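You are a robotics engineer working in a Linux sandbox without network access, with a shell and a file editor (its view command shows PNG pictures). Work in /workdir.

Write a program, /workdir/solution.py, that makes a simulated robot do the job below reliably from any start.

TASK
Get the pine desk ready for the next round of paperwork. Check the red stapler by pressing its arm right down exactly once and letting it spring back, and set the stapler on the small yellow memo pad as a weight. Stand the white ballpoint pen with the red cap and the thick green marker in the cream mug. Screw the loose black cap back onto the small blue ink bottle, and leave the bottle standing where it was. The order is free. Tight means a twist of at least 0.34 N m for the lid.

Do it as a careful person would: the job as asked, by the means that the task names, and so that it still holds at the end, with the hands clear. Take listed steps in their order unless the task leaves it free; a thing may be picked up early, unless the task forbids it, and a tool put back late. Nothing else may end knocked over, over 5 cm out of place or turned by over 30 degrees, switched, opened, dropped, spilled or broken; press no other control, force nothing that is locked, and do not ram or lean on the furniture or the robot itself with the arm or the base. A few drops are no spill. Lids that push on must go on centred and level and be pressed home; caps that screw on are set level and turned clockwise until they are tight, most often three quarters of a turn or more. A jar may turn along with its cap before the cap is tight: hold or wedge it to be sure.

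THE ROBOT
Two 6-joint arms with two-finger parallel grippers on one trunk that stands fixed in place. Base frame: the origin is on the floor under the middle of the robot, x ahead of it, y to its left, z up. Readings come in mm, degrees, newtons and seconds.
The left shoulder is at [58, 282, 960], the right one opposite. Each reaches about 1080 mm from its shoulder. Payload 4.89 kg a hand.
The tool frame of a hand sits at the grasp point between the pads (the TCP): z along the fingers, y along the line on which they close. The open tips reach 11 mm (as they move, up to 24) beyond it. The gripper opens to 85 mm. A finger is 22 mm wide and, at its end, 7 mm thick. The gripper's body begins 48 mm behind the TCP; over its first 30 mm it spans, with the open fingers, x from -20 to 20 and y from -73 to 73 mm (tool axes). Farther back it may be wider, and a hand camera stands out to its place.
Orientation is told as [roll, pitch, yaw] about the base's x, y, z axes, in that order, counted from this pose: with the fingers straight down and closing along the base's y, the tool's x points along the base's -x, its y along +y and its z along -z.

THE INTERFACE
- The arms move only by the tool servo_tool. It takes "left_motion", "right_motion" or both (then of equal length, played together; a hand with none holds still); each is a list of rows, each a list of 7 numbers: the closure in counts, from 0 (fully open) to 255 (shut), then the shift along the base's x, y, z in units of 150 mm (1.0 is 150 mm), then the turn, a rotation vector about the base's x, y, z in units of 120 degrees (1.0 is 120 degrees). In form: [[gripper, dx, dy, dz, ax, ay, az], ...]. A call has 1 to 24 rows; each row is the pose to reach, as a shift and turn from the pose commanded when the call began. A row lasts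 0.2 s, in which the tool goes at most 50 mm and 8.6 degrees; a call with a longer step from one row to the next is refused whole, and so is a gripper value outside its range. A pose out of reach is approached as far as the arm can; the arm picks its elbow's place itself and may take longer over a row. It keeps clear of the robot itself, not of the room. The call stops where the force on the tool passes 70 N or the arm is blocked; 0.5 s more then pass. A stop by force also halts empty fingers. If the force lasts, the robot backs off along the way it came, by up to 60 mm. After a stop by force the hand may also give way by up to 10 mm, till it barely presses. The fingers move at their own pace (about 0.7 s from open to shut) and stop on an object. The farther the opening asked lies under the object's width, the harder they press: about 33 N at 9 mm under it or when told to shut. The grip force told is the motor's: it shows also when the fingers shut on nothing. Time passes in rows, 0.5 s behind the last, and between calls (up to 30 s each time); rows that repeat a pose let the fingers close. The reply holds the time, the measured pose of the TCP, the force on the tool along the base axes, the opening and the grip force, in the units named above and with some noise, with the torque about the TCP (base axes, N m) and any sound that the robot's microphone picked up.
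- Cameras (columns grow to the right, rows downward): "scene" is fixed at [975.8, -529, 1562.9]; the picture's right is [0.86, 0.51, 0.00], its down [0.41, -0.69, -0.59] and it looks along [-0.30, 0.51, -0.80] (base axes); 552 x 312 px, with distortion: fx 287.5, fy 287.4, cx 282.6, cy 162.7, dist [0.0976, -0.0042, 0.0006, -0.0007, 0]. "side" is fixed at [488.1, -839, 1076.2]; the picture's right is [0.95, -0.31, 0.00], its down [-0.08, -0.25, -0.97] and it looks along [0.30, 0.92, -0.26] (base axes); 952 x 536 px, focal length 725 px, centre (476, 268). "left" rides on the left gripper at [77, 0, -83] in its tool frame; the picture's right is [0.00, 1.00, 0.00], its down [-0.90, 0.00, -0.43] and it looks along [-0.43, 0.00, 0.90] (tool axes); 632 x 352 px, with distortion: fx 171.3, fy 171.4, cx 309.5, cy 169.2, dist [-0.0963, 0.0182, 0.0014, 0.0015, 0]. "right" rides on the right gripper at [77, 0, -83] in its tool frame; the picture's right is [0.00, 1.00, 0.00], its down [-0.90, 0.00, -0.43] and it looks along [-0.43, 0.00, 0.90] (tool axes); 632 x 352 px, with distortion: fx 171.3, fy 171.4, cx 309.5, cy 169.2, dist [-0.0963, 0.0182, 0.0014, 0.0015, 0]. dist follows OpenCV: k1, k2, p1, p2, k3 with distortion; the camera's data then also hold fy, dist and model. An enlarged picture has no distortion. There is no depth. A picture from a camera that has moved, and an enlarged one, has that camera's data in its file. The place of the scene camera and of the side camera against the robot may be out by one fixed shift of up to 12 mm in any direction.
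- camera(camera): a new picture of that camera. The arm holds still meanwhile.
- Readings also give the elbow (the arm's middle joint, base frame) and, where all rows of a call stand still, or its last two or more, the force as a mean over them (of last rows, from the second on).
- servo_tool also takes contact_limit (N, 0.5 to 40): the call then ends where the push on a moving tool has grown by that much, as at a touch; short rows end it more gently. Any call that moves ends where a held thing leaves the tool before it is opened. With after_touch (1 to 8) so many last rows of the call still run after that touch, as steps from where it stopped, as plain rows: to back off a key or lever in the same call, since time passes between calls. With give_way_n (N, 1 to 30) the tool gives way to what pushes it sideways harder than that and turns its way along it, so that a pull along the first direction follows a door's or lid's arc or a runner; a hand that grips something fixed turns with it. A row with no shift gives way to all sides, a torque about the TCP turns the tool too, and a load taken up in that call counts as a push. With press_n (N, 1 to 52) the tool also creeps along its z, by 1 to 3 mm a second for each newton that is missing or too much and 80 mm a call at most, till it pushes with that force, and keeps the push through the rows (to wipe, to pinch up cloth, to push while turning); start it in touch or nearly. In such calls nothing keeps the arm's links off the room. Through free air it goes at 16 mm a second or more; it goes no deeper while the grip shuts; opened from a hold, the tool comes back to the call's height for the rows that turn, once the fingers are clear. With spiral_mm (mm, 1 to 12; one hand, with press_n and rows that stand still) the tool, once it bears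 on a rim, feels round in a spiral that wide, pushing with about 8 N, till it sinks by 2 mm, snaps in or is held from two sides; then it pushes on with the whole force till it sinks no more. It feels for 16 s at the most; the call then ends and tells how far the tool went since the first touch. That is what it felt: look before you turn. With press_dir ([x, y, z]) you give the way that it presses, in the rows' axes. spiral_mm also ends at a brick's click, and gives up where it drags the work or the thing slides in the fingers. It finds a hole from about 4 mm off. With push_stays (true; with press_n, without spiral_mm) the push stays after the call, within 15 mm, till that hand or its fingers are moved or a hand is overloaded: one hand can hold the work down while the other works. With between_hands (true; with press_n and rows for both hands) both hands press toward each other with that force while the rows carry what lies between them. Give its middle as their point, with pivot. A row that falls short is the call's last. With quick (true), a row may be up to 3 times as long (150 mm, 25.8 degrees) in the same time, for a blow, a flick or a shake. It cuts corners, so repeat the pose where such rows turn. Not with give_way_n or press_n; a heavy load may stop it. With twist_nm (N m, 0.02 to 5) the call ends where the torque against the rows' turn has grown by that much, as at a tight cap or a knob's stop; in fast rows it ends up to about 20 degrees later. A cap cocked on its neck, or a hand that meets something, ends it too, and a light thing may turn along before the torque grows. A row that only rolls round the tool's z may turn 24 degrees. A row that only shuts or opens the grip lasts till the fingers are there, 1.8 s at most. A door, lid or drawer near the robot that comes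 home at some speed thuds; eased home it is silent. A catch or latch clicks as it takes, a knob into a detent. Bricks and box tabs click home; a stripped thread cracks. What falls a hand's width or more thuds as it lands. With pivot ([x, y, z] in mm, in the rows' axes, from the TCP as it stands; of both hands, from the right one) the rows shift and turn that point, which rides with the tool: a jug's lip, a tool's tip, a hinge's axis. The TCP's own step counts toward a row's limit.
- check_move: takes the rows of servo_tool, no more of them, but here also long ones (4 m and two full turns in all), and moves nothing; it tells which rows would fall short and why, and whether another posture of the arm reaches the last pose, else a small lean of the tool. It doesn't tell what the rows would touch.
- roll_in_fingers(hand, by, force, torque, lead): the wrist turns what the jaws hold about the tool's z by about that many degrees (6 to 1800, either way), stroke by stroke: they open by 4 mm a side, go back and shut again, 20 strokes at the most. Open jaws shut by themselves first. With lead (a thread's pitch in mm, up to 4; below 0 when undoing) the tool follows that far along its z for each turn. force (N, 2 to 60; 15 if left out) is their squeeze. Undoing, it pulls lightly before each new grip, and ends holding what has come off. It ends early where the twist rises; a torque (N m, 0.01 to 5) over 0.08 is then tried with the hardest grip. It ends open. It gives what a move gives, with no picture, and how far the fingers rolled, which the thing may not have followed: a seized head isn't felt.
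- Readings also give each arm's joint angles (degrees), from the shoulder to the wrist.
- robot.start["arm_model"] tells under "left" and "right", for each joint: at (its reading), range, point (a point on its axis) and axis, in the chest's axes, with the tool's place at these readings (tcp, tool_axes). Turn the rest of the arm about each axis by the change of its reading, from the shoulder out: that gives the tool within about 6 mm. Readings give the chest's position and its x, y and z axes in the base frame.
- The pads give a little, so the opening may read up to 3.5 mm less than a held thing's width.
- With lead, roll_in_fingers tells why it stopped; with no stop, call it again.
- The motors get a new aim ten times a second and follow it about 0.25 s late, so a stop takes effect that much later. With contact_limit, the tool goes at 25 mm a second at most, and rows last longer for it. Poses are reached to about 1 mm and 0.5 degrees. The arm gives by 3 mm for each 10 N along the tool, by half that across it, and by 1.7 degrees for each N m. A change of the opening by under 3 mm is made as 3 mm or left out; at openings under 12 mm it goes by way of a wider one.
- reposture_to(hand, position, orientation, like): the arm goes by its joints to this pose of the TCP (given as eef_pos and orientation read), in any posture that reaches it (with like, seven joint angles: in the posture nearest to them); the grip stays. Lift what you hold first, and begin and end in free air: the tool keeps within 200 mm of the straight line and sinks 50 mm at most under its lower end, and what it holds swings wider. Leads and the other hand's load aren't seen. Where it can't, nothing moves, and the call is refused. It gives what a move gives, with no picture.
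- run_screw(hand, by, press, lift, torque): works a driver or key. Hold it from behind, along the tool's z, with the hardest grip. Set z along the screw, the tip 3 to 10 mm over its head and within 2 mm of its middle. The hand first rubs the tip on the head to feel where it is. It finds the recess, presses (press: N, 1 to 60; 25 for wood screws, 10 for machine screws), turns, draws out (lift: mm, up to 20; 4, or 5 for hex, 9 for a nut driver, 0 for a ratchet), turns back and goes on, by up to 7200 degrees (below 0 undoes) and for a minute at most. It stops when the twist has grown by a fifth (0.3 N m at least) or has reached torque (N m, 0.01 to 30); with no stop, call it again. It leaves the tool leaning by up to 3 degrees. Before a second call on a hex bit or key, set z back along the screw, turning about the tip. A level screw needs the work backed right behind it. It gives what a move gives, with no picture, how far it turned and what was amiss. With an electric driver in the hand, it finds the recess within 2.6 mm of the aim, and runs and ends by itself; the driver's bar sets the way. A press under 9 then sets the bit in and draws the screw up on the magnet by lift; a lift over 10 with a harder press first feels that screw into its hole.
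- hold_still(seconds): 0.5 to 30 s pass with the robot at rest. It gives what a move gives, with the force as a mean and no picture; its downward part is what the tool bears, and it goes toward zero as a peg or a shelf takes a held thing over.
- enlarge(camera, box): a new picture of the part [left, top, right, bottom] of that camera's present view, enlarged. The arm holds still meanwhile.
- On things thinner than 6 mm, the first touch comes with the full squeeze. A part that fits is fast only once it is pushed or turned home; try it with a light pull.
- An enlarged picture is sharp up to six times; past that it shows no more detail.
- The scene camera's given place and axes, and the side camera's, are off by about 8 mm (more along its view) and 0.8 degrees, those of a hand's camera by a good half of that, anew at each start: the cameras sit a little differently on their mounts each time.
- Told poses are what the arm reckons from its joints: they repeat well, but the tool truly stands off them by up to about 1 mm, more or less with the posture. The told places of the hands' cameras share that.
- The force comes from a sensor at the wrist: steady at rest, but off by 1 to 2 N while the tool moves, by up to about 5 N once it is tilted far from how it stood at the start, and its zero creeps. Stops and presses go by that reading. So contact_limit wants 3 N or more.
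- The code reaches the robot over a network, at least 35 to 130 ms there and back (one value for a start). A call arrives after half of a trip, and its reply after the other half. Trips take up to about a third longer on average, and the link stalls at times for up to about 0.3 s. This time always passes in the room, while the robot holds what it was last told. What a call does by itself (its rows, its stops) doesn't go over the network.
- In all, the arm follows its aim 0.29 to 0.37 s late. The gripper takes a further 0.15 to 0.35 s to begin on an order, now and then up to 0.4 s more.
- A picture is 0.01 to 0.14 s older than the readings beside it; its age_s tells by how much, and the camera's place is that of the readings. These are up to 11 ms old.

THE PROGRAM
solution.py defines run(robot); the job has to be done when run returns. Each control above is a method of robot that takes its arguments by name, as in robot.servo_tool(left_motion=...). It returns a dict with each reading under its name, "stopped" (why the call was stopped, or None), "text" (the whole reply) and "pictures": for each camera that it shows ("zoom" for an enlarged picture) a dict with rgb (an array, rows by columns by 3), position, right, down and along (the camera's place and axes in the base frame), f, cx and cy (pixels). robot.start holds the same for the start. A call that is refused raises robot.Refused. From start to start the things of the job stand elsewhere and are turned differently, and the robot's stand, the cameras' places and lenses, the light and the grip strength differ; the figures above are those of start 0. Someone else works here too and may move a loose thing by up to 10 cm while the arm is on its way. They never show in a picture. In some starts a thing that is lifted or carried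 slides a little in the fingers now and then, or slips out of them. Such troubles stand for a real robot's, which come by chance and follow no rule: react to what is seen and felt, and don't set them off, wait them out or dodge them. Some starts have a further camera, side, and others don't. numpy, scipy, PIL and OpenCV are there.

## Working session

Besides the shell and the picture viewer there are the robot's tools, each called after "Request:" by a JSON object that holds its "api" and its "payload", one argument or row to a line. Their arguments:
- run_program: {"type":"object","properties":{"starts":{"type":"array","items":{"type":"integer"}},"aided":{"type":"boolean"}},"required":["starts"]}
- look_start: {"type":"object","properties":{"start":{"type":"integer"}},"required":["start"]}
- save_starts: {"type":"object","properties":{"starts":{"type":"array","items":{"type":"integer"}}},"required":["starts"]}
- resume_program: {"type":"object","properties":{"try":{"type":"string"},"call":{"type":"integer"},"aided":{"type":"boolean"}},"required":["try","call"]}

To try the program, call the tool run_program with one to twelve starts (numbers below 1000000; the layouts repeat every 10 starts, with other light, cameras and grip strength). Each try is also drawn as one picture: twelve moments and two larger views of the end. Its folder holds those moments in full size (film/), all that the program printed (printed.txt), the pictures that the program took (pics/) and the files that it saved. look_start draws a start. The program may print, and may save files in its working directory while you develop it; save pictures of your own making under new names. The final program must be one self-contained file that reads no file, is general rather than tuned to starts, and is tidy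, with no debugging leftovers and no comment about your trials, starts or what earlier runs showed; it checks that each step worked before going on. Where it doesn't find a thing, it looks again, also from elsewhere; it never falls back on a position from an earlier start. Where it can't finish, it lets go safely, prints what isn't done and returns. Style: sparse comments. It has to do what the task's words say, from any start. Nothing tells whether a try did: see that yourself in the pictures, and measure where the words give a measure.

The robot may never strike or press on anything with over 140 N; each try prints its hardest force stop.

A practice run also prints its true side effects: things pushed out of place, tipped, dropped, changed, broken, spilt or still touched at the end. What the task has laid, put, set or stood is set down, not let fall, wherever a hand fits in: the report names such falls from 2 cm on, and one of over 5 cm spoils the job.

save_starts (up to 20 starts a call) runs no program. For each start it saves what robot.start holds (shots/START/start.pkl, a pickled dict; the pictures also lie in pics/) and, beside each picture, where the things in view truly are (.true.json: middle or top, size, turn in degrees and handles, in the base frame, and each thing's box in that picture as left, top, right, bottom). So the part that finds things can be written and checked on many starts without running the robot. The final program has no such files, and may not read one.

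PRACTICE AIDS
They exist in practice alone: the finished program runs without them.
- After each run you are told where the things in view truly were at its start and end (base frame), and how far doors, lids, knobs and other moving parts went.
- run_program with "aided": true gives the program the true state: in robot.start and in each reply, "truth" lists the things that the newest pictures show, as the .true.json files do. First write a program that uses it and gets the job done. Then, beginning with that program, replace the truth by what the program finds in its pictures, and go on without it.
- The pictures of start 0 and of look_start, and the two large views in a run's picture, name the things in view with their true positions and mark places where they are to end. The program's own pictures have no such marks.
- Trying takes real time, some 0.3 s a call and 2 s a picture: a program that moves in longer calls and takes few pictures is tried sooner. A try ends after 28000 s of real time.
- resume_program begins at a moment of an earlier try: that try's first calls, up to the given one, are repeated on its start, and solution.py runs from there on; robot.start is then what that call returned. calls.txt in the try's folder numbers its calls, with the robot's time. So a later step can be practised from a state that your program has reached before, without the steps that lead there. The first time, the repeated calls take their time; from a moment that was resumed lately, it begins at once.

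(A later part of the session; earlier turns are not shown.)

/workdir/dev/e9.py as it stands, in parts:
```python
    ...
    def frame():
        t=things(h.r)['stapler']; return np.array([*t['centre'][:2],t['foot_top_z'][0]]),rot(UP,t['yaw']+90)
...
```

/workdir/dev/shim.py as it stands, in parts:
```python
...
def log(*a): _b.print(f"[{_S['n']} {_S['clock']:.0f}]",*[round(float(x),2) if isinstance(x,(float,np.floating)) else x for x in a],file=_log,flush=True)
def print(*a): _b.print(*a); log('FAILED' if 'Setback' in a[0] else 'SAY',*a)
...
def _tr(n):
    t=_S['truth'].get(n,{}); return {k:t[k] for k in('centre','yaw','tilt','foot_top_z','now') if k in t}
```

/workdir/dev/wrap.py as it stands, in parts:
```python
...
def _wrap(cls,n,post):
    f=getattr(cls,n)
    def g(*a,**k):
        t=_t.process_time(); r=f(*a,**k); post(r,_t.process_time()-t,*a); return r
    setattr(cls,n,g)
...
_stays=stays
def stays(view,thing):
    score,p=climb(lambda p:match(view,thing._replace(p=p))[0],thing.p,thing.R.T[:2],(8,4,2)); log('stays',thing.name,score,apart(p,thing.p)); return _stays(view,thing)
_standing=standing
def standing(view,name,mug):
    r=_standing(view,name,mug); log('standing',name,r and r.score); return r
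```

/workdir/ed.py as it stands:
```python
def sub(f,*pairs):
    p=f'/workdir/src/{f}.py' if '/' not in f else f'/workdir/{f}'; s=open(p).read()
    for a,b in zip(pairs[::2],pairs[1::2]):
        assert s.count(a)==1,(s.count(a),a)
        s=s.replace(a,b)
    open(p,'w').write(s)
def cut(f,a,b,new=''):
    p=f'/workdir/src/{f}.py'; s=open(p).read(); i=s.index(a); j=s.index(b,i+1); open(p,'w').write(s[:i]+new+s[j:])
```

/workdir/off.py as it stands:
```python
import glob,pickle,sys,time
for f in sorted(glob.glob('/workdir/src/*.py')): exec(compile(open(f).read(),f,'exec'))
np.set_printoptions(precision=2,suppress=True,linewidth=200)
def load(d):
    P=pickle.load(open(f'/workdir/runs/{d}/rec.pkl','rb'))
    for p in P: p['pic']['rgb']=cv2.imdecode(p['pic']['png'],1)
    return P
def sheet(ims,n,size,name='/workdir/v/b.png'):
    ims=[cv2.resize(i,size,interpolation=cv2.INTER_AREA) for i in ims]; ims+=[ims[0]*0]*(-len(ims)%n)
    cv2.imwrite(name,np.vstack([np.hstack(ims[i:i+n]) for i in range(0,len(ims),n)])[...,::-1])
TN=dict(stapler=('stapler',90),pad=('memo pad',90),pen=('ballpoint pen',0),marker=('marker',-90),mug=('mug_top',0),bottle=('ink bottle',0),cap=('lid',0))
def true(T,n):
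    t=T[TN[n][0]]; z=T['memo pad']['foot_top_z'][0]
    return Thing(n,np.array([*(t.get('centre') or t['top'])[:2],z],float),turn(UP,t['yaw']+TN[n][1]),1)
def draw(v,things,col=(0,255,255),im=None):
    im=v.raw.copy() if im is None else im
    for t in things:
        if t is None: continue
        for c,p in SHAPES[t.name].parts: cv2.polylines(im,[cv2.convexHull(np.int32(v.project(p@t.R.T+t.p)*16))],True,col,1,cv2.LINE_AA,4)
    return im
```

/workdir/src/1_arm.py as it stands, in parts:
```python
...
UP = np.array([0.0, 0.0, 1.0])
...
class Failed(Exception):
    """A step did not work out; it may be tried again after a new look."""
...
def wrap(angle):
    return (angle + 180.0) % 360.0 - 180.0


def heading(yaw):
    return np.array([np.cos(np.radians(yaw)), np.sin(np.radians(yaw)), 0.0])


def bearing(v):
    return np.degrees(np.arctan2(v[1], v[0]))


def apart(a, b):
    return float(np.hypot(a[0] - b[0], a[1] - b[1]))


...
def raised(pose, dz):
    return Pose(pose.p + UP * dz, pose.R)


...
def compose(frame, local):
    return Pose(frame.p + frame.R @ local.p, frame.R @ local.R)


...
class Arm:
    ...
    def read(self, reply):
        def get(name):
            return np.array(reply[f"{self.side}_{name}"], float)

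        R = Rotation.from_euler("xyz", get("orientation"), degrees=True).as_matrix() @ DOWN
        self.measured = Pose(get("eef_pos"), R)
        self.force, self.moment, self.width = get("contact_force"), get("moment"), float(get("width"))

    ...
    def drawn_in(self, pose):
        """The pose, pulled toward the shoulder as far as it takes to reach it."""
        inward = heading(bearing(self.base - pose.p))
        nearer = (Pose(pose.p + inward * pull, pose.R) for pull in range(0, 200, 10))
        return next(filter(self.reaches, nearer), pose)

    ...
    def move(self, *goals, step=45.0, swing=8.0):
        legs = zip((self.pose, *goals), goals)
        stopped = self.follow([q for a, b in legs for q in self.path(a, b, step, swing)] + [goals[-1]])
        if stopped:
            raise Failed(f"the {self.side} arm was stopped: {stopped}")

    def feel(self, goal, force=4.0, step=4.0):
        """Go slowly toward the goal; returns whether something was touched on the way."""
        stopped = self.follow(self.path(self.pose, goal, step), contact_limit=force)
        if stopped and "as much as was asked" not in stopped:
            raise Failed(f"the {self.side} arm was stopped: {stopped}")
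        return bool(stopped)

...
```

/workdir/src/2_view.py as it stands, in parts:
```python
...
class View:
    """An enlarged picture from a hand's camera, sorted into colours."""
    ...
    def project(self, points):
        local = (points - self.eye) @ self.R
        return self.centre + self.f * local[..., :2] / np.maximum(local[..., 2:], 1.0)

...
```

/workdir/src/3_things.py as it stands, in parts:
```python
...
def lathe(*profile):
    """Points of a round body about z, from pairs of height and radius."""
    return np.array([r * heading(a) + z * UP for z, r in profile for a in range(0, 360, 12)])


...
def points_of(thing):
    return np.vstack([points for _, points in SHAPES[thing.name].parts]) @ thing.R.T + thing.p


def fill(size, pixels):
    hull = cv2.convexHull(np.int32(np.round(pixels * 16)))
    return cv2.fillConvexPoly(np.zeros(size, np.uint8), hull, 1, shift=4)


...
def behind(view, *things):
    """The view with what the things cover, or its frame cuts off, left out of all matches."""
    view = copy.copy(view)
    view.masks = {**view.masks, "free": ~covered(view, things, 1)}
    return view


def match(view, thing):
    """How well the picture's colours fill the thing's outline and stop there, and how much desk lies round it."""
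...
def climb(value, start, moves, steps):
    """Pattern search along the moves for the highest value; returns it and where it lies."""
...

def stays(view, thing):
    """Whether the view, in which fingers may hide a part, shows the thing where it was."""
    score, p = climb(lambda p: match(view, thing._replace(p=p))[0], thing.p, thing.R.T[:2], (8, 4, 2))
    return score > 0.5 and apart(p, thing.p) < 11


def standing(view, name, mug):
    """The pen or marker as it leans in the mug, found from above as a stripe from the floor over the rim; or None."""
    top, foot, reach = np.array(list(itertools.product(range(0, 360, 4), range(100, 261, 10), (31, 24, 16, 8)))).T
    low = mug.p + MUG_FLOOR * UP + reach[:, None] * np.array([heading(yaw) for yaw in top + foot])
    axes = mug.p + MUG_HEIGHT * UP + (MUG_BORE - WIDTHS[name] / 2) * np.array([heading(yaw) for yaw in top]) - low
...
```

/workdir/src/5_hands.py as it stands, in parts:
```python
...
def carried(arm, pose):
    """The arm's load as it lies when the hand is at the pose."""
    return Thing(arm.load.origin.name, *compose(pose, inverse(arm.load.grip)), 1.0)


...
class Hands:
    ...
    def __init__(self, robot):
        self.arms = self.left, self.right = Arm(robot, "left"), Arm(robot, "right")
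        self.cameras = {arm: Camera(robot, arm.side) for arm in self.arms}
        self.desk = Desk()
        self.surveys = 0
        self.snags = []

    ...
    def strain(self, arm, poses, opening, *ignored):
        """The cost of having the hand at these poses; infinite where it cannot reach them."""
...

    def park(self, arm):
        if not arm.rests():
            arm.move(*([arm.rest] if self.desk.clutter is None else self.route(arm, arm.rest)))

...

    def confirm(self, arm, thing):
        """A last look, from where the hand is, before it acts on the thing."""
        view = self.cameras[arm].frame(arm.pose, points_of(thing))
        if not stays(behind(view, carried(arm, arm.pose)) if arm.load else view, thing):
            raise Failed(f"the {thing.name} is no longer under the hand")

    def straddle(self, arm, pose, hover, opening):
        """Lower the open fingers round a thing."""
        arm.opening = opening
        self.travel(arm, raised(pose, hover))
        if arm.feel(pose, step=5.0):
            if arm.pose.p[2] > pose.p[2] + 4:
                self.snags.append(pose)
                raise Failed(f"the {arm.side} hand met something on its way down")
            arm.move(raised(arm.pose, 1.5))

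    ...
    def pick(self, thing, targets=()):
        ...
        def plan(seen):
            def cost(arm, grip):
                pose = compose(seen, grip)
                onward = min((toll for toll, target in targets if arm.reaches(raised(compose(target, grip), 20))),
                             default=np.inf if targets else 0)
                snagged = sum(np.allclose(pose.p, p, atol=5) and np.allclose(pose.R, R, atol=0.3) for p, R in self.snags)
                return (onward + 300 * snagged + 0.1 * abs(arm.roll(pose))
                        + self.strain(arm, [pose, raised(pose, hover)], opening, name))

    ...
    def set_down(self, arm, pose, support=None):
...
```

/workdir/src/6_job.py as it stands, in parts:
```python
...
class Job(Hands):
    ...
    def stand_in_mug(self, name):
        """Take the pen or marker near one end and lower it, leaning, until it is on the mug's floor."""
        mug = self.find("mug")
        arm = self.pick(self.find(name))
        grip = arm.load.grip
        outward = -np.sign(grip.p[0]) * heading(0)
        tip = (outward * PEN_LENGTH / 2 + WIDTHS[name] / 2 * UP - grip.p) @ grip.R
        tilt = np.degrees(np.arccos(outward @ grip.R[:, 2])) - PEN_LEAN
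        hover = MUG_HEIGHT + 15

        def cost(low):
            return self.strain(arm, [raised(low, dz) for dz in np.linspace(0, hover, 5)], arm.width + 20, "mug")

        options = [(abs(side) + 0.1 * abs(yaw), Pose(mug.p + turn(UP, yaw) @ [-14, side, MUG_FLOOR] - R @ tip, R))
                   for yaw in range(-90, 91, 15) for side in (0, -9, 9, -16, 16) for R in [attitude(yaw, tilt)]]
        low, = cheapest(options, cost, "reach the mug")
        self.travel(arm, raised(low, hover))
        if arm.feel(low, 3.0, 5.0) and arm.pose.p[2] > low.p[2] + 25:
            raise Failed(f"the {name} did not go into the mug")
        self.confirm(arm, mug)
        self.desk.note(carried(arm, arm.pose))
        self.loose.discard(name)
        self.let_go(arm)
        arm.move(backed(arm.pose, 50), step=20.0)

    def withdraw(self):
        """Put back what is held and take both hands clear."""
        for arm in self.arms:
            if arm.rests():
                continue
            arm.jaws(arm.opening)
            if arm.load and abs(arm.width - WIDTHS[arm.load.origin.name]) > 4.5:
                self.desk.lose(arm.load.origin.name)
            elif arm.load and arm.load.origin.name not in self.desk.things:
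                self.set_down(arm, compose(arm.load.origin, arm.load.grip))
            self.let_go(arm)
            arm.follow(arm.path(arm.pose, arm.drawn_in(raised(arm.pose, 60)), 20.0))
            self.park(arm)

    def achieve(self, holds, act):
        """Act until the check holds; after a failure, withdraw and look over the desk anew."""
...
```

Request:
{"api": "run_program", "payload": {
  "starts": [19,15,16,17,18],
  "aided": true
}}

```text
start 19: the program ran to its end; ended at 369 s after 232 calls; force stops 0; side effects: none; picture: runs/019_start19/film.png
truly, at the start (base frame, mm): stapler arm middle [871.0, 24.0, 793.0], turned to -0.0 degrees (shut 0.0, open 7.0); stapler middle [877.0, 24.0, 773.0], turned -93.0 degrees; memo pad middle [906.0, 193.0, 760.0], turned -93.0 degrees; ballpoint pen middle [762.0, -79.0, 761.0], turned 87.0 degrees; mug top [808.0, -173.0, 763.0], turned -93.0 degrees; marker middle [743.0, -536.0, 764.0], turned 71.0 degrees; ink bottle middle [887.0, 413.0, 783.0], turned -44.0 degrees; lid middle [774.0, 159.0, 762.0], turned -93.0 degrees; mug middle [807.0, -191.0, 804.0], turned -93.0 degrees; green phone stand back rest middle [1015.0, 275.0, 807.0], turned to 27.0 degrees (shut 10.0, open 84.0); green phone stand middle [1015.0, 275.0, 763.0], turned -93.0 degrees; tape dispenser middle [831.0, 661.0, 788.0], turned 177.0 degrees; keyboard control key middle [1055.0, 217.0, 776.0], slid to -0.0 (shut 0.0, open 3.0)
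truly, at the end (base frame, mm): stapler arm middle [900.0, 189.0, 801.0], turned to -0.0 degrees (shut 0.0, open 7.0); stapler middle [906.0, 192.0, 781.0], turned -63.0 degrees; memo pad middle [906.0, 193.0, 760.0], turned -93.0 degrees; ballpoint pen middle [822.0, -186.0, 827.0], turned -2.0 degrees; mug top [808.0, -173.0, 763.0], turned -93.0 degrees; marker middle [818.0, -170.0, 825.0], turned 88.0 degrees; ink bottle middle [888.0, 414.0, 783.0], turned -55.0 degrees; mug middle [807.0, -191.0, 804.0], turned -93.0 degrees; lid middle [888.0, 414.0, 808.0], turned 59.0 degrees
truly, parts that move: stapler arm turns from 0 (shut) to 7 (open) degrees: -0 at the start, -0 to 7.3 on the way, -0 at the end; green phone stand back rest turns from 10 (shut) to 84 (open) degrees: 27 at the start, 27 to 27 on the way, 27 at the end; keyboard control key slides from 0 (shut) to 3 (open) mm: -0 at the start, -0 to -0 on the way, -0 at the end; mouse left button slides from 0 (shut) to 2 (open) mm: -0 at the start, -0 to -0 on the way, -0 at the end; mouse right button slides from 0 (shut) to 2 (open) mm: -0 at the start, -0 to -0 on the way, -0 at the end; blue phone stand back rest turns from 10 (shut) to 84 (open) degrees: 27 at the start, 27 to 27 on the way, 27 at the end; memo holder jaw turns from 0 (shut) to 25 (open) degrees: -0 at the start, -0 to -0 on the way, -0 at the end; pine desk right first drawer slides from 0 (shut) to 400 (open) mm: 0 at the start, 0 to 0 on the way, 0 at the end
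The desk is ready.

start 15: the program ran to its end; ended at 326 s after 199 calls; force stops 0; side effects: none; picture: runs/019_start15/film.png
truly, at the start (base frame, mm): stapler arm middle [848.0, 122.0, 789.0], turned to -0.0 degrees (shut 0.0, open 7.0); stapler middle [854.0, 123.0, 770.0], turned -85.0 degrees; memo pad middle [859.0, 294.0, 757.0], turned -85.0 degrees; ballpoint pen middle [754.0, 5.0, 757.0], turned 95.0 degrees; mug top [812.0, -82.0, 760.0], turned -85.0 degrees; marker middle [940.0, -311.0, 760.0], turned 173.0 degrees; ink bottle middle [723.0, 398.0, 779.0], turned -110.0 degrees; mug middle [813.0, -99.0, 800.0], turned -85.0 degrees; lid middle [733.0, 243.0, 758.0], turned -85.0 degrees; green phone stand back rest middle [955.0, 390.0, 803.0], turned to 27.0 degrees (shut 10.0, open 84.0); green phone stand middle [956.0, 390.0, 760.0], turned -85.0 degrees; keyboard control key middle [1004.0, 339.0, 773.0], slid to -0.0 (shut 0.0, open 3.0); keyboard shift key middle [1025.0, 338.0, 773.0], slid to -0.0 (shut 0.0, open 3.0); keyboard z key middle [1027.0, 307.0, 773.0], slid to -0.0 (shut 0.0, open 3.0); keyboard x key middle [1029.0, 288.0, 773.0], slid to -0.0 (shut 0.0, open 3.0); keyboard c key middle [1031.0, 269.0, 773.0], slid to -0.0 (shut 0.0, open 3.0)
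truly, at the end (base frame, mm): stapler arm middle [859.0, 287.0, 797.0], turned to -0.0 degrees (shut 0.0, open 7.0); stapler middle [859.0, 293.0, 778.0], turned 5.0 degrees; memo pad middle [859.0, 294.0, 757.0], turned -85.0 degrees; ballpoint pen middle [823.0, -77.0, 820.0], turned 5.0 degrees; mug top [812.0, -82.0, 760.0], turned -85.0 degrees; marker middle [820.0, -89.0, 822.0], turned -102.0 degrees; ink bottle middle [724.0, 397.0, 779.0], turned -116.0 degrees; lid middle [724.0, 397.0, 804.0], turned 62.0 degrees
truly, parts that move: stapler arm turns from 0 (shut) to 7 (open) degrees: -0 at the start, -0 to 7.3 on the way, -0 at the end; green phone stand back rest turns from 10 (shut) to 84 (open) degrees: 27 at the start, 27 to 27 on the way, 27 at the end; keyboard control key slides from 0 (shut) to 3 (open) mm: -0 at the start, -0 to -0 on the way, -0 at the end; keyboard shift key slides from 0 (shut) to 3 (open) mm: -0 at the start, -0 to -0 on the way, -0 at the end; keyboard z key slides from 0 (shut) to 3 (open) mm: -0 at the start, -0 to -0 on the way, -0 at the end; keyboard x key slides from 0 (shut) to 3 (open) mm: -0 at the start, -0 to -0 on the way, -0 at the end; keyboard c key slides from 0 (shut) to 3 (open) mm: -0 at the start, -0 to -0 on the way, -0 at the end; pine desk right first drawer slides from 0 (shut) to 400 (open) mm: 0 at the start, 0 to 0 on the way, 0 at the end
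The desk is ready.

start 16: the program ran to its end; ended at 1590 s after 972 calls; force stops 0; side effects: mug tipped; mug was pushed out of place; picture: runs/019_start16/film.png
truly, at the start (base frame, mm): stapler arm middle [907.0, -30.0, 782.0], turned to -0.0 degrees (shut 0.0, open 7.0); stapler middle [913.0, -30.0, 763.0], turned -94.0 degrees; memo pad middle [946.0, 138.0, 750.0], turned -94.0 degrees; ballpoint pen middle [794.0, -130.0, 751.0], turned 86.0 degrees; mug top [837.0, -225.0, 753.0], turned -94.0 degrees; marker middle [885.0, -394.0, 753.0], turned -126.0 degrees; ink bottle middle [946.0, 352.0, 772.0], turned -72.0 degrees; mug middle [836.0, -243.0, 793.0], turned -94.0 degrees; lid middle [813.0, 108.0, 751.0], turned -94.0 degrees
truly, at the end (base frame, mm): stapler arm middle [939.0, 133.0, 790.0], turned to -0.0 degrees (shut 0.0, open 7.0); stapler middle [945.0, 136.0, 771.0], turned -64.0 degrees; memo pad middle [946.0, 137.0, 750.0], turned -94.0 degrees; ballpoint pen middle [794.0, -130.0, 751.0], turned 86.0 degrees; mug top [946.0, -451.0, 784.0], turned 167.0 degrees; marker middle [848.0, -393.0, 753.0], turned -160.0 degrees; ink bottle middle [946.0, 352.0, 772.0], turned -76.0 degrees
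truly, parts that move: stapler arm turns from 0 (shut) to 7 (open) degrees: -0 at the start, -0 to 7.3 on the way, -0 at the end; blue phone stand back rest turns from 10 (shut) to 84 (open) degrees: 27 at the start, 27 to 27 on the way, 27 at the end; mouse left button slides from 0 (shut) to 2 (open) mm: -0 at the start, -0 to -0 on the way, -0 at the end; mouse right button slides from 0 (shut) to 2 (open) mm: -0 at the start, -0 to -0 on the way, -0 at the end; memo holder jaw turns from 0 (shut) to 25 (open) degrees: -0 at the start, -0 to -0 on the way, -0 at the end; keyboard number pad zero key slides from 0 (shut) to 3 (open) mm: -0 at the start, -0 to -0 on the way, -0 at the end; keyboard number pad three key slides from 0 (shut) to 3 (open) mm: -0 at the start, -0 to -0 on the way, -0 at the end; keyboard number pad two key slides from 0 (shut) to 3 (open) mm: -0 at the start, -0 to -0 on the way, -0 at the end
Setback: the mug is no longer under the hand
Setback: the marker did not go into the mug
Setback: the mug is no longer where it was seen
Setback: the mug is no longer where it was seen
Setback: the mug is no longer where it was seen
Setback: the marker did not go into the mug
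Setback: the mug is no longer where it was seen
Setback: the mug is no longer where it was seen
Setback: the mug is no longer where it was seen
Setback: found no way to see the mug
Setback: the mug is no longer where it was seen
Setback: the mug is no longer where it was seen
Setback: found no way to see the mug
Setback: the mug is no longer where it was seen
Setback: the mug is no longer where it was seen
Setback: found no way to see the mug
Setback: the mug is no longer where it was seen
Setback: the mug is no longer where it was seen
Setback: found no way to see the mug
Setback: the mug is no longer where it was seen
Setback: the mug is no longer where it was seen
Setback: found no way to see the mug
Setback: the mug is no longer where it was seen
Setback: the mug is no longer where it was seen
Setback: found no way to see the mug
Setback: the mug is no longer where it was seen
Setback: the mug is no longer where it was seen
Setback: found no way to see the mug
Not done: stand the marker in the mug
Not done: stand the pen in the mug

start 17: the program ran to its end; ended at 1093 s after 622 calls; force stops 0; side effects: mug tipped; marker n6 on the floor; mug was pushed out of place; mug was dropped, not set down; picture: runs/019_start17/film.png
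truly, at the start (base frame, mm): stapler arm middle [848.0, -38.0, 784.0], turned to -0.0 degrees (shut 0.0, open 7.0); stapler middle [854.0, -38.0, 764.0], turned -92.0 degrees; memo pad middle [881.0, 131.0, 751.0], turned -92.0 degrees; ballpoint pen middle [740.0, -143.0, 752.0], turned 88.0 degrees; mug top [786.0, -236.0, 754.0], turned -92.0 degrees; marker middle [750.0, -602.0, 754.0], turned -40.0 degrees; ink bottle middle [749.0, 379.0, 774.0], turned 104.0 degrees; mug middle [785.0, -254.0, 795.0], turned -92.0 degrees; lid middle [749.0, 96.0, 753.0], turned -92.0 degrees; blue phone stand back rest middle [977.0, -328.0, 797.0], turned to 27.0 degrees (shut 10.0, open 84.0); blue phone stand middle [977.0, -328.0, 754.0], turned -107.0 degrees
truly, at the end (base frame, mm): stapler arm middle [880.0, 125.0, 792.0], turned to -0.0 degrees (shut 0.0, open 7.0); stapler middle [881.0, 132.0, 772.0], turned -2.0 degrees; memo pad middle [881.0, 131.0, 751.0], turned -92.0 degrees; ballpoint pen middle [713.0, -178.0, 752.0], turned 7.0 degrees; mug top [649.0, -330.0, 35.0], turned -96.0 degrees; marker middle [57.0, -492.0, 4.0], turned -6.0 degrees; ink bottle middle [748.0, 379.0, 774.0], turned 102.0 degrees; lid middle [748.0, 379.0, 798.0], turned 34.0 degrees
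truly, parts that move: stapler arm turns from 0 (shut) to 7 (open) degrees: -0 at the start, -0 to 7.3 on the way, -0 at the end; blue phone stand back rest turns from 10 (shut) to 84 (open) degrees: 27 at the start, 27 to 27 on the way, 27 at the end; mouse left button slides from 0 (shut) to 2 (open) mm: -0 at the start, -0 to -0 on the way, -0 at the end; mouse right button slides from 0 (shut) to 2 (open) mm: -0 at the start, -0 to -0 on the way, -0 at the end; memo holder jaw turns from 0 (shut) to 25 (open) degrees: -0 at the start, -0 to -0 on the way, -0 at the end; keyboard number pad zero key slides from 0 (shut) to 3 (open) mm: -0 at the start, -0 to -0 on the way, -0 at the end; keyboard number pad three key slides from 0 (shut) to 3 (open) mm: -0 at the start, -0 to -0 on the way, -0 at the end; keyboard number pad two key slides from 0 (shut) to 3 (open) mm: -0 at the start, -0 to -0 on the way, -0 at the end
Setback: the pen is no longer under the hand
Setback: the mug is no longer under the hand
Setback: the mug is no longer where it was seen
Setback: found no way to see the mug
Setback: the mug is no longer under the hand
Setback: the mug is no longer where it was seen
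Setback: the marker is not in sight
Setback: the mug is no longer under the hand
Setback: the mug is no longer under the hand
Setback: found no way to see the mug
Setback: the mug is no longer under the hand
Setback: the mug is no longer where it was seen
Setback: found no way to see the mug
Not done: stand the pen in the mug

start 18: the program ran to its end; ended at 400 s after 228 calls; force stops 0; side effects: none; picture: runs/019_start18/film.png
truly, at the start (base frame, mm): stapler arm middle [887.0, 22.0, 795.0], turned to -0.0 degrees (shut 0.0, open 7.0); stapler middle [893.0, 22.0, 775.0], turned -89.0 degrees; memo pad middle [910.0, 192.0, 762.0], turned -89.0 degrees; ballpoint pen middle [784.0, -89.0, 763.0], turned 91.0 degrees; mug top [836.0, -179.0, 765.0], turned -89.0 degrees; marker middle [812.0, -406.0, 766.0], turned 77.0 degrees; ink bottle middle [880.0, 289.0, 785.0], turned -51.0 degrees; mug middle [836.0, -197.0, 806.0], turned -89.0 degrees; lid middle [781.0, 150.0, 764.0], turned -89.0 degrees; blue phone stand back rest middle [1032.0, -261.0, 809.0], turned to 27.0 degrees (shut 10.0, open 84.0)
truly, at the end (base frame, mm): stapler arm middle [904.0, 188.0, 803.0], turned to -0.0 degrees (shut 0.0, open 7.0); stapler middle [910.0, 192.0, 783.0], turned -59.0 degrees; memo pad middle [911.0, 192.0, 762.0], turned -89.0 degrees; ballpoint pen middle [846.0, -168.0, 826.0], turned -2.0 degrees; mug top [836.0, -179.0, 765.0], turned -89.0 degrees; marker middle [846.0, -182.0, 827.0], turned 91.0 degrees; ink bottle middle [881.0, 288.0, 785.0], turned -85.0 degrees; lid middle [881.0, 288.0, 810.0], turned -21.0 degrees; mug middle [836.0, -197.0, 806.0], turned -89.0 degrees
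truly, parts that move: stapler arm turns from 0 (shut) to 7 (open) degrees: -0 at the start, -0 to 7.3 on the way, -0 at the end; blue phone stand back rest turns from 10 (shut) to 84 (open) degrees: 27 at the start, 27 to 27 on the way, 27 at the end; mouse left button slides from 0 (shut) to 2 (open) mm: -0 at the start, -0 to -0 on the way, -0 at the end; mouse right button slides from 0 (shut) to 2 (open) mm: -0 at the start, -0 to -0 on the way, -0 at the end; pine desk right first drawer slides from 0 (shut) to 400 (open) mm: 0 at the start, 0 to 0 on the way, 0 at the end; memo holder jaw turns from 0 (shut) to 25 (open) degrees: -0 at the start, -0 to -0 on the way, -0 at the end; keyboard number pad zero key slides from 0 (shut) to 3 (open) mm: -0 at the start, -0 to -0 on the way, -0 at the end; keyboard number pad three key slides from 0 (shut) to 3 (open) mm: -0 at the start, -0 to -0 on the way, -0 at the end
Setback: the stapler is no longer under the hand
The desk is ready.
```

```bash
cd /workdir
for s in 16 17; do echo == $s; n=$(grep -m1 "mug is no longer under" runs/019_start$s/log.txt | sed -E 's/\[([0-9]+) .*/\1/'); ./ev 019_start$s "." 210 | awk -F'[][ ]' -v n=$n '$2>=n-12 && $2<=n+8' | grep -v stock; done
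```

```text
== 16
[145 256] inspect r [ 913 -207 949] y14 t-0 mug [ 1.2 -0.4 0.8] -0 s0.94 cpu0.3
[147 261] inspect r [ 784 -386 834] y-215 t-15 marker [-0.6 -0.2 0.8] 1 s0.93 cpu0.1
[150 265] stays marker 0.9 0
[151 266] shut marker r [ 845 -366 771] y-215 t-0 16.4 [-0.8 0.9 -0.2] (0.1, 24.6)
[152 268] route r [ 845 -366 791] y-215 t-0 [[ 845 -366 806] y-215 t-0, [ 853 -226 980] y0 t68] cpu0.1
[154 278] feel marker True [-0.7 0.6 3.1] [-0.4 0. 0.8] {c: [851, -225, 820], yaw: 90, tilt: 68, z: [753, 887]}
[155 278] stays mug 0.54 26
[155 278] FAILED Setback: the mug is no longer under the hand
[156 279] route r [ 852 -225 873] y0 t69 [[ 958 -302 849] y69 t10, [ 844 -366 826] y-215 t0, [ 844 -366 791] y-215 t0] cpu0.3
[157 285] EVENT slide marker [0.1 0.1 2.7] tilt 4 z [761, 781] w 16.4 down [-0. 0. 1.]
[158 287] feel marker True [ 0.3 -0.4 13.7] [-1. 1.2 -0.3] {c: [885, -395, 760], yaw: -125, tilt: 4, z: [751, 769]}
[160 289] set down [ 844 -366 771] y-215 t0
== 17
[191 338] inspect r [ 861 -218 950] y14 t-0 mug [-0.9 -0.2 1.3] 0 s0.89 cpu0.3
[193 341] inspect r [ 702 -151 898] y88 t-0 pen [-0. 1.4 1.3] 90 s0.86 cpu0.2
[196 345] stays pen 0.67 4
[197 346] shut pen r [ 703 -151 773] y88 t-0 10.4 [-0.1 1.4 0.6] (0, 31.6)
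[198 348] route r [ 703 -151 793] y88 t-0 [[ 703 -151 883] y88 t-0, [ 792 -255 982] y-15 t68] cpu0.2
[200 358] feel pen True [-0.7 0.4 2.5] [ 0.3 -0.1 -0.3] {c: [792, -254, 820], yaw: -15, tilt: 157, z: [754, 885]}
[201 358] stays mug 0.52 16.49
[201 358] FAILED Setback: the mug is no longer under the hand
[202 359] route r [ 792 -255 874] y-15 t67 [[ 792 -255 923] y-15 t67, [ 709 -235 923] y31 t20, [ 702 -150 923] y88 t-0, [ 702 -150 793] y88 t-0] cpu0.4
[203 365] EVENT slide ballpoint pen [-10.4 -0.7 -29.6] tilt 51 z [753, 849] w 9.2 down [-0. -0. 1.]
[205 368] feel pen True [ 0.5 -0.5 19.2] [-1.1 0.8 0.9] {c: [702, -190, 794], yaw: -135, tilt: 51, z: [746, 843]}
[207 370] set down [ 702 -150 773] y88 t-0
```

```bash
cd /workdir && cat > t12.py <<'E'
from off import *
import re
ims=[]
def wall(v,mug):
    inside=fill(v.raw.shape[:2],v.project(lathe((0,38),(85,38))+mug.p))>0
    return v.masks['cream'][inside].mean(), v.masks['other'][inside].mean()
for d in sorted(glob.glob('runs/01[579]_*')):
    ns=[int(x) for x in re.findall(r'\[(\d+) \d+\] stays mug',open(d+'/log.txt').read())][:1 if '16' in d[8:] else 2]
    for p in load(d[5:]):
        if p['n'] in ns:
            v=View(p['pic'],p['mount'],p['gain']); m=true(p['truth'],'mug'); f=heading(bearing(m.p-v.eye)); s=np.cross(UP,f)
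            print(d[9:],p['n'],np.array(wall(v,m)),'moved',np.array([wall(v,m._replace(p=m.p+q)) for q in(30*s,-30*s,-20*f)]).T.ravel())
            im=v.raw.copy(); im[~v.masks['cream']]//=3; ims.append(draw(v,[m],im=im))
sheet(ims[-12:],4,(400,222))
E
python3 t12.py
```

```text
start0 126 [0.92 0.98] moved [0.58 0.62 0.73 0.62 0.69 0.78]
start0 144 [0.94 0.98] moved [0.58 0.64 0.76 0.61 0.69 0.79]
start1 155 [0.97 1.  ] moved [0.6  0.67 0.81 0.63 0.69 0.82]
start1 173 [0.97 0.99] moved [0.58 0.69 0.8  0.6  0.72 0.81]
start12 412 [0.95 1.  ] moved [0.56 0.74 0.78 0.6  0.77 0.82]
start12 430 [0.96 1.  ] moved [0.54 0.71 0.78 0.58 0.76 0.83]
start13 129 [0.98 1.  ] moved [0.6  0.76 0.81 0.66 0.79 0.82]
start13 147 [0.98 1.  ] moved [0.54 0.81 0.82 0.55 0.84 0.82]
start14 154 [0.95 0.99] moved [0.57 0.69 0.77 0.61 0.74 0.8 ]
start14 172 [0.94 0.99] moved [0.55 0.67 0.76 0.59 0.72 0.8 ]
start19 402 [0.97 1.  ] moved [0.58 0.74 0.8  0.6  0.77 0.82]
start19 420 [0.97 1.  ] moved [0.56 0.72 0.81 0.58 0.76 0.83]
start15 157 [0.9  0.98] moved [0.52 0.63 0.65 0.58 0.69 0.7 ]
start15 175 [0.85 0.98] moved [0.62 0.51 0.7  0.71 0.66 0.84]
start16 155 [1. 1.] moved [0.62 0.77 0.82 0.66 0.8  0.84]
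start17 150 [0.97 1.  ] moved [0.57 0.75 0.79 0.59 0.77 0.81]
start17 201 [0.96 1.  ] moved [0.59 0.77 0.78 0.66 0.79 0.83]
start18 186 [0.97 0.99] moved [0.6  0.69 0.79 0.62 0.72 0.81]
start18 204 [0.96 0.99] moved [0.61 0.66 0.8  0.64 0.68 0.82]
start19 190 [0.97 1.  ] moved [0.57 0.73 0.8  0.6  0.75 0.82]
start19 208 [0.97 1.  ] moved [0.55 0.72 0.81 0.57 0.76 0.83]
```

View /workdir/v/b.png

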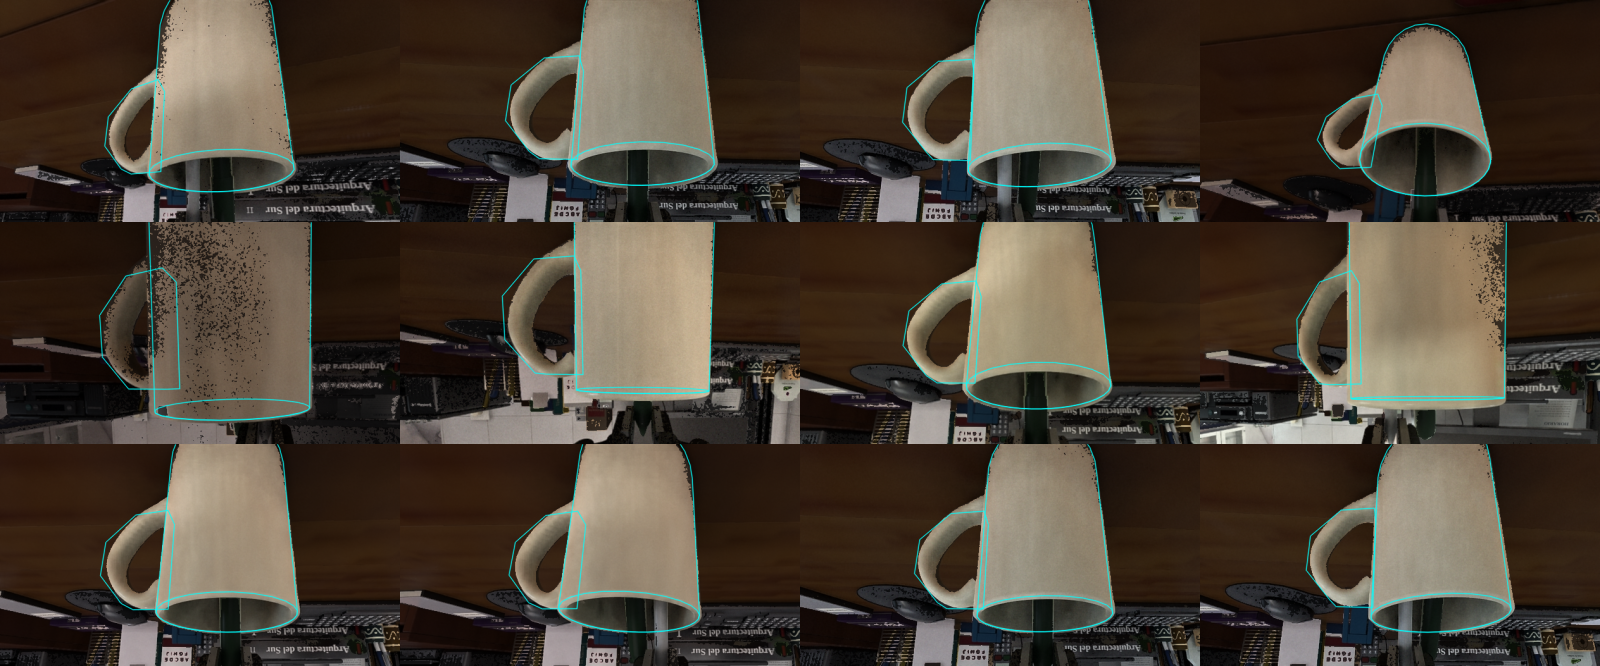

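```bash
cd /workdir && python3 - <<'E'
from ed import sub,cut
cut('3_things','def stays(','def standing(','''def stays(view, thing):
    """Whether a view from very near, in which the fingers may hide a part, shows the thing where it was."""
    if thing.name == "mug":
        wall = fill(view.raw.shape[:2], view.project(thing.p + lathe((0, 37), (80, 37))))
        return view.masks["pine"][wall > 0].sum() < 0.14 * wall.sum()
    score, p = climb(lambda p: match(view, thing._replace(p=p))[0], thing.p, thing.R.T[:2], (8, 4, 2))
    return score > 0.5 and apart(p, thing.p) < 11


''')
cut('5_hands','    def confirm(','    def straddle(','''    def confirm(self, arm, thing):
        """A last look before the hand acts on the thing. A doubt that a better look has dispelled is not raised again."""
        view = self.cameras[arm].frame(arm.pose, points_of(thing))
        if arm.load:
            view = behind(view, carried(arm, arm.pose))
        if not stays(view, thing) and all(apart(thing.p, place) > 5 for place in self.doubts):
            self.doubts.append(thing.p)
            raise Failed(f"the {thing.name} is no longer under the hand")

''')
sub('5_hands','self.snags = []','self.snags, self.doubts = [], []')
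sub('6_job','''        if arm.feel(low, 3.0, 5.0) and arm.pose.p[2] > low.p[2] + 25:
            raise Failed(f"the {name} did not go into the mug")
        self.confirm(arm, mug)
''','''        try:
            if arm.feel(low, 3.0, 5.0) and arm.pose.p[2] > low.p[2] + 25:
                raise Failed(f"the {name} did not go into the mug")
            self.confirm(arm, mug)
        except Failed:
            self.snags.append(low)
            arm.move(raised(low, hover), step=15.0)
            raise
''',
'''            return self.strain(arm, [raised(low, dz) for dz in np.linspace(0, hover, 5)], arm.width + 20, "mug")
''','''            way = [raised(low, dz) for dz in np.linspace(0, hover, 5)]
            return self.snagged(low) + self.strain(arm, way, arm.width + 20, "mug")
''',
'''                self.set_down(arm, compose(arm.load.origin, arm.load.grip))
''','''                arm.move(arm.drawn_in(raised(arm.pose, 15)))
                self.set_down(arm, compose(arm.load.origin, arm.load.grip))
''')
sub('5_hands','''                snagged = sum(np.allclose(pose.p, p, atol=5) and np.allclose(pose.R, R, atol=0.3) for p, R in self.snags)
''','','300 * snagged','self.snagged(pose)',
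'''    def park(self''','''    def snagged(self, pose):
        """The cost of going again for a pose that could not be reached before."""
        return 300 * sum(np.allclose(pose.p, p, atol=5) and np.allclose(pose.R, R, atol=0.3) for p, R in self.snags)

    def park(self''')
open('dev/wrap.py','a').write('''_wrap(Hands,'let_go',lambda r,t,s,a:40<a.width<48 and not s.tight and log('stroke',a.measured.p,_tr('lid').get('yaw'),_tr('ink bottle').get('yaw')))
''')
E
python3 - <<'E'
import re
s=open('/workdir/t12.py').read()
s=s.replace("lathe((0,38),(85,38))","lathe((0,37),(80,37))").replace("return v.masks['cream'][inside].mean(), v.masks['other'][inside].mean()","return v.masks['pine'][inside].mean(),")
open('/workdir/t12.py','w').write(s)
E
python3 t12.py | awk '{printf "%s %s %s %s %s| ", $1,$3,$5,$6,$7}'; ./mk; ./ev 019_start18 "EVENT|FAILED|feel cap|shut cap" 120; ./ev 019_start19 "force" 120 | tail -5;  ./ev 019_start17 "EVENT moved ball" 150 | head -2
```

```text
start0 [0.01] [0.38 0.31 0.19]| start0 [0.01] [0.39 0.31 0.18]| start1 [0.] [0.38 0.31 0.15]| start1 [0.] [0.4 0.29 0.17]| start12 [0.] [0.39 0.23 0.15]| start12 [0.] [0.41 0.24 0.15]| start13 [0.] [0.32 0.22 0.16]| start13 [0.] [0.44 0.17 0.15]| start14 [0.] [0.39 0.26 0.17]| start14 [0.] [0.41 0.28 0.17]| start19 [0.] [0.4 0.24 0.15]| start19 [0.] [0.41 0.25 0.15]| start15 [0.] [0.4 0.27 0.28]| start15 [0.] [0.29 0.31 0.13]| start16 [0.] [0.34 0.19 0.14]| start17 [0.] [0.4 0.24 0.16]| start17 [0.] [0.36 0.21 0.16]| start18 [0.] [0.38 0.28 0.17]| start18 [0.] [0.36 0.31 0.15]| start19 [0.] [0.4 0.25 0.16]| start19 [0.] [0.42 0.25 0.15]| == 019_start18
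[33 70] shut cap l [780 149 783] y0 t-0 29.6 [-0.1 -0.2 1.1] (41.7, 0)
[38 78] feel cap True [-0.2 0.2 4.5] [-1.1 0.1 1. ] {c: [880, 288, 812], yaw: -89, tilt: 0, z: [807, 818]}
[41 83] shut cap l [878 288 832] y0 t0 29.6 [-1.1 -0.1 0.8] (42.2, 0)
[47 97] shut cap l [878 288 832] y0 t0 29.6 [-0.6 -0.6 1.4] (42.4, 0.1)
[73 149] shut cap l [790 309 825] y-70 t35 29.6 [-0.2 -2. -0.2] (41.8, 41.1)
[107 204] EVENT moved stapler [893, 22, 775] [ 48. -26. 0.] yaw -2 tilt 0 last seen 106
[108 204] FAILED Setback: the stapler is no longer under the hand
[155 254] force l [815.1 26.6 824.6] [-6.3 0.6 30.3] 4.6
[156 255] force l [814.7 26.5 822.8] [-7.2 2.3 35. ] 5.5
[157 256] force l [814.3 26.8 821.3] [-5.8 1.1 38.3] 6.3
[158 257] force l [813.9 26.6 819.9] [-6. 1. 42.8] 7.2
[159 258] force l [813.8 26.6 819.6] [-7.3 2.9 49.4] 7.3
== 019_start17
[161 289] EVENT moved ballpoint pen [740, -143, 752] [-39. -57. 0.] yaw -90 tilt 90 last seen 160
```

Request:
{"api": "run_program", "payload": {
  "starts": [16,17,18],
  "aided": true
}}

```text
start 16: the program ran to its end; ended at 348 s after 201 calls; force stops 0; side effects: none; picture: runs/020_start16/film.png
truly, at the start (base frame, mm): stapler arm middle [907.0, -30.0, 782.0], turned to -0.0 degrees (shut 0.0, open 7.0); stapler middle [913.0, -30.0, 763.0], turned -94.0 degrees; memo pad middle [946.0, 138.0, 750.0], turned -94.0 degrees; ballpoint pen middle [794.0, -130.0, 751.0], turned 86.0 degrees; mug top [837.0, -225.0, 753.0], turned -94.0 degrees; marker middle [885.0, -394.0, 753.0], turned -126.0 degrees; ink bottle middle [946.0, 352.0, 772.0], turned -72.0 degrees; mug middle [836.0, -243.0, 793.0], turned -94.0 degrees; lid middle [813.0, 108.0, 751.0], turned -94.0 degrees
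truly, at the end (base frame, mm): stapler arm middle [940.0, 135.0, 790.0], turned to -0.0 degrees (shut 0.0, open 7.0); stapler middle [945.0, 138.0, 771.0], turned -65.0 degrees; memo pad middle [946.0, 137.0, 750.0], turned -94.0 degrees; ballpoint pen middle [828.0, -235.0, 813.0], turned -112.0 degrees; mug top [837.0, -225.0, 753.0], turned -94.0 degrees; marker middle [848.0, -234.0, 816.0], turned 95.0 degrees; ink bottle middle [949.0, 351.0, 772.0], turned -100.0 degrees; mug middle [836.0, -243.0, 793.0], turned -94.0 degrees
truly, parts that move: stapler arm turns from 0 (shut) to 7 (open) degrees: -0 at the start, -0 to 7.3 on the way, -0 at the end; blue phone stand back rest turns from 10 (shut) to 84 (open) degrees: 27 at the start, 27 to 27 on the way, 27 at the end; mouse left button slides from 0 (shut) to 2 (open) mm: -0 at the start, -0 to -0 on the way, -0 at the end; mouse right button slides from 0 (shut) to 2 (open) mm: -0 at the start, -0 to -0 on the way, -0 at the end; memo holder jaw turns from 0 (shut) to 25 (open) degrees: -0 at the start, -0 to -0 on the way, -0 at the end; keyboard number pad zero key slides from 0 (shut) to 3 (open) mm: -0 at the start, -0 to -0 on the way, -0 at the end; keyboard number pad three key slides from 0 (shut) to 3 (open) mm: -0 at the start, -0 to -0 on the way, -0 at the end; keyboard number pad two key slides from 0 (shut) to 3 (open) mm: -0 at the start, -0 to -0 on the way, -0 at the end
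The desk is ready.

start 17: the program ran to its end; ended at 481 s after 292 calls; force stops 0; side effects: none; picture: runs/020_start17/film.png
truly, at the start (base frame, mm): stapler arm middle [848.0, -38.0, 784.0], turned to -0.0 degrees (shut 0.0, open 7.0); stapler middle [854.0, -38.0, 764.0], turned -92.0 degrees; memo pad middle [881.0, 131.0, 751.0], turned -92.0 degrees; ballpoint pen middle [740.0, -143.0, 752.0], turned 88.0 degrees; mug top [786.0, -236.0, 754.0], turned -92.0 degrees; marker middle [750.0, -602.0, 754.0], turned -40.0 degrees; ink bottle middle [749.0, 379.0, 774.0], turned 104.0 degrees; mug middle [785.0, -254.0, 795.0], turned -92.0 degrees; lid middle [749.0, 96.0, 753.0], turned -92.0 degrees; blue phone stand back rest middle [977.0, -328.0, 797.0], turned to 27.0 degrees (shut 10.0, open 84.0); blue phone stand middle [977.0, -328.0, 754.0], turned -107.0 degrees
truly, at the end (base frame, mm): stapler arm middle [882.0, 121.0, 792.0], turned to -0.0 degrees (shut 0.0, open 7.0); stapler middle [882.0, 128.0, 772.0], turned -2.0 degrees; memo pad middle [881.0, 131.0, 751.0], turned -92.0 degrees; ballpoint pen middle [802.0, -248.0, 819.0], turned 0.0 degrees; mug top [786.0, -236.0, 754.0], turned -92.0 degrees; marker middle [796.0, -233.0, 816.0], turned 88.0 degrees; ink bottle middle [747.0, 381.0, 774.0], turned 74.0 degrees; lid middle [747.0, 381.0, 799.0], turned 78.0 degrees; mug middle [785.0, -254.0, 795.0], turned -92.0 degrees
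truly, parts that move: stapler arm turns from 0 (shut) to 7 (open) degrees: -0 at the start, -0 to 7.3 on the way, -0 at the end; blue phone stand back rest turns from 10 (shut) to 84 (open) degrees: 27 at the start, 27 to 27 on the way, 27 at the end; mouse left button slides from 0 (shut) to 2 (open) mm: -0 at the start, -0 to -0 on the way, -0 at the end; mouse right button slides from 0 (shut) to 2 (open) mm: -0 at the start, -0 to -0 on the way, -0 at the end; memo holder jaw turns from 0 (shut) to 25 (open) degrees: -0 at the start, -0 to -0 on the way, -0 at the end; keyboard number pad zero key slides from 0 (shut) to 3 (open) mm: -0 at the start, -0 to -0 on the way, -0 at the end; keyboard number pad three key slides from 0 (shut) to 3 (open) mm: -0 at the start, -0 to -0 on the way, -0 at the end; keyboard number pad two key slides from 0 (shut) to 3 (open) mm: -0 at the start, -0 to -0 on the way, -0 at the end
Setback: the stapler is no longer under the hand
Setback: the right arm was stopped: stopped in row 8 (right hand): the held thing left the tool; the commanded pose is now the measured one
The desk is ready.

start 18: the program ran to its end; ended at 388 s after 224 calls; force stops 0; side effects: none; picture: runs/020_start18/film.png
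truly, at the start (base frame, mm): stapler arm middle [887.0, 22.0, 795.0], turned to -0.0 degrees (shut 0.0, open 7.0); stapler middle [893.0, 22.0, 775.0], turned -89.0 degrees; memo pad middle [910.0, 192.0, 762.0], turned -89.0 degrees; ballpoint pen middle [784.0, -89.0, 763.0], turned 91.0 degrees; mug top [836.0, -179.0, 765.0], turned -89.0 degrees; marker middle [812.0, -406.0, 766.0], turned 77.0 degrees; ink bottle middle [880.0, 289.0, 785.0], turned -51.0 degrees; mug middle [836.0, -197.0, 806.0], turned -89.0 degrees; lid middle [781.0, 150.0, 764.0], turned -89.0 degrees; blue phone stand back rest middle [1032.0, -261.0, 809.0], turned to 27.0 degrees (shut 10.0, open 84.0)
truly, at the end (base frame, mm): stapler arm middle [904.0, 195.0, 803.0], turned to -0.0 degrees (shut 0.0, open 7.0); stapler middle [909.0, 192.0, 783.0], turned -119.0 degrees; memo pad middle [911.0, 192.0, 762.0], turned -89.0 degrees; ballpoint pen middle [847.0, -169.0, 826.0], turned 22.0 degrees; mug top [836.0, -179.0, 765.0], turned -89.0 degrees; marker middle [846.0, -183.0, 827.0], turned 89.0 degrees; ink bottle middle [881.0, 289.0, 785.0], turned -88.0 degrees; lid middle [881.0, 289.0, 810.0], turned -25.0 degrees; mug middle [836.0, -197.0, 806.0], turned -89.0 degrees
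truly, parts that move: stapler arm turns from 0 (shut) to 7 (open) degrees: -0 at the start, -0 to 7.3 on the way, -0 at the end; blue phone stand back rest turns from 10 (shut) to 84 (open) degrees: 27 at the start, 27 to 27 on the way, 27 at the end; mouse left button slides from 0 (shut) to 2 (open) mm: -0 at the start, -0 to -0 on the way, -0 at the end; mouse right button slides from 0 (shut) to 2 (open) mm: -0 at the start, -0 to -0 on the way, -0 at the end; pine desk right first drawer slides from 0 (shut) to 400 (open) mm: 0 at the start, 0 to 0 on the way, 0 at the end; memo holder jaw turns from 0 (shut) to 25 (open) degrees: -0 at the start, -0 to -0 on the way, -0 at the end; keyboard number pad zero key slides from 0 (shut) to 3 (open) mm: -0 at the start, -0 to -0 on the way, -0 at the end; keyboard number pad three key slides from 0 (shut) to 3 (open) mm: -0 at the start, -0 to -0 on the way, -0 at the end
Setback: the left hand met something on its way down
The desk is ready.
```

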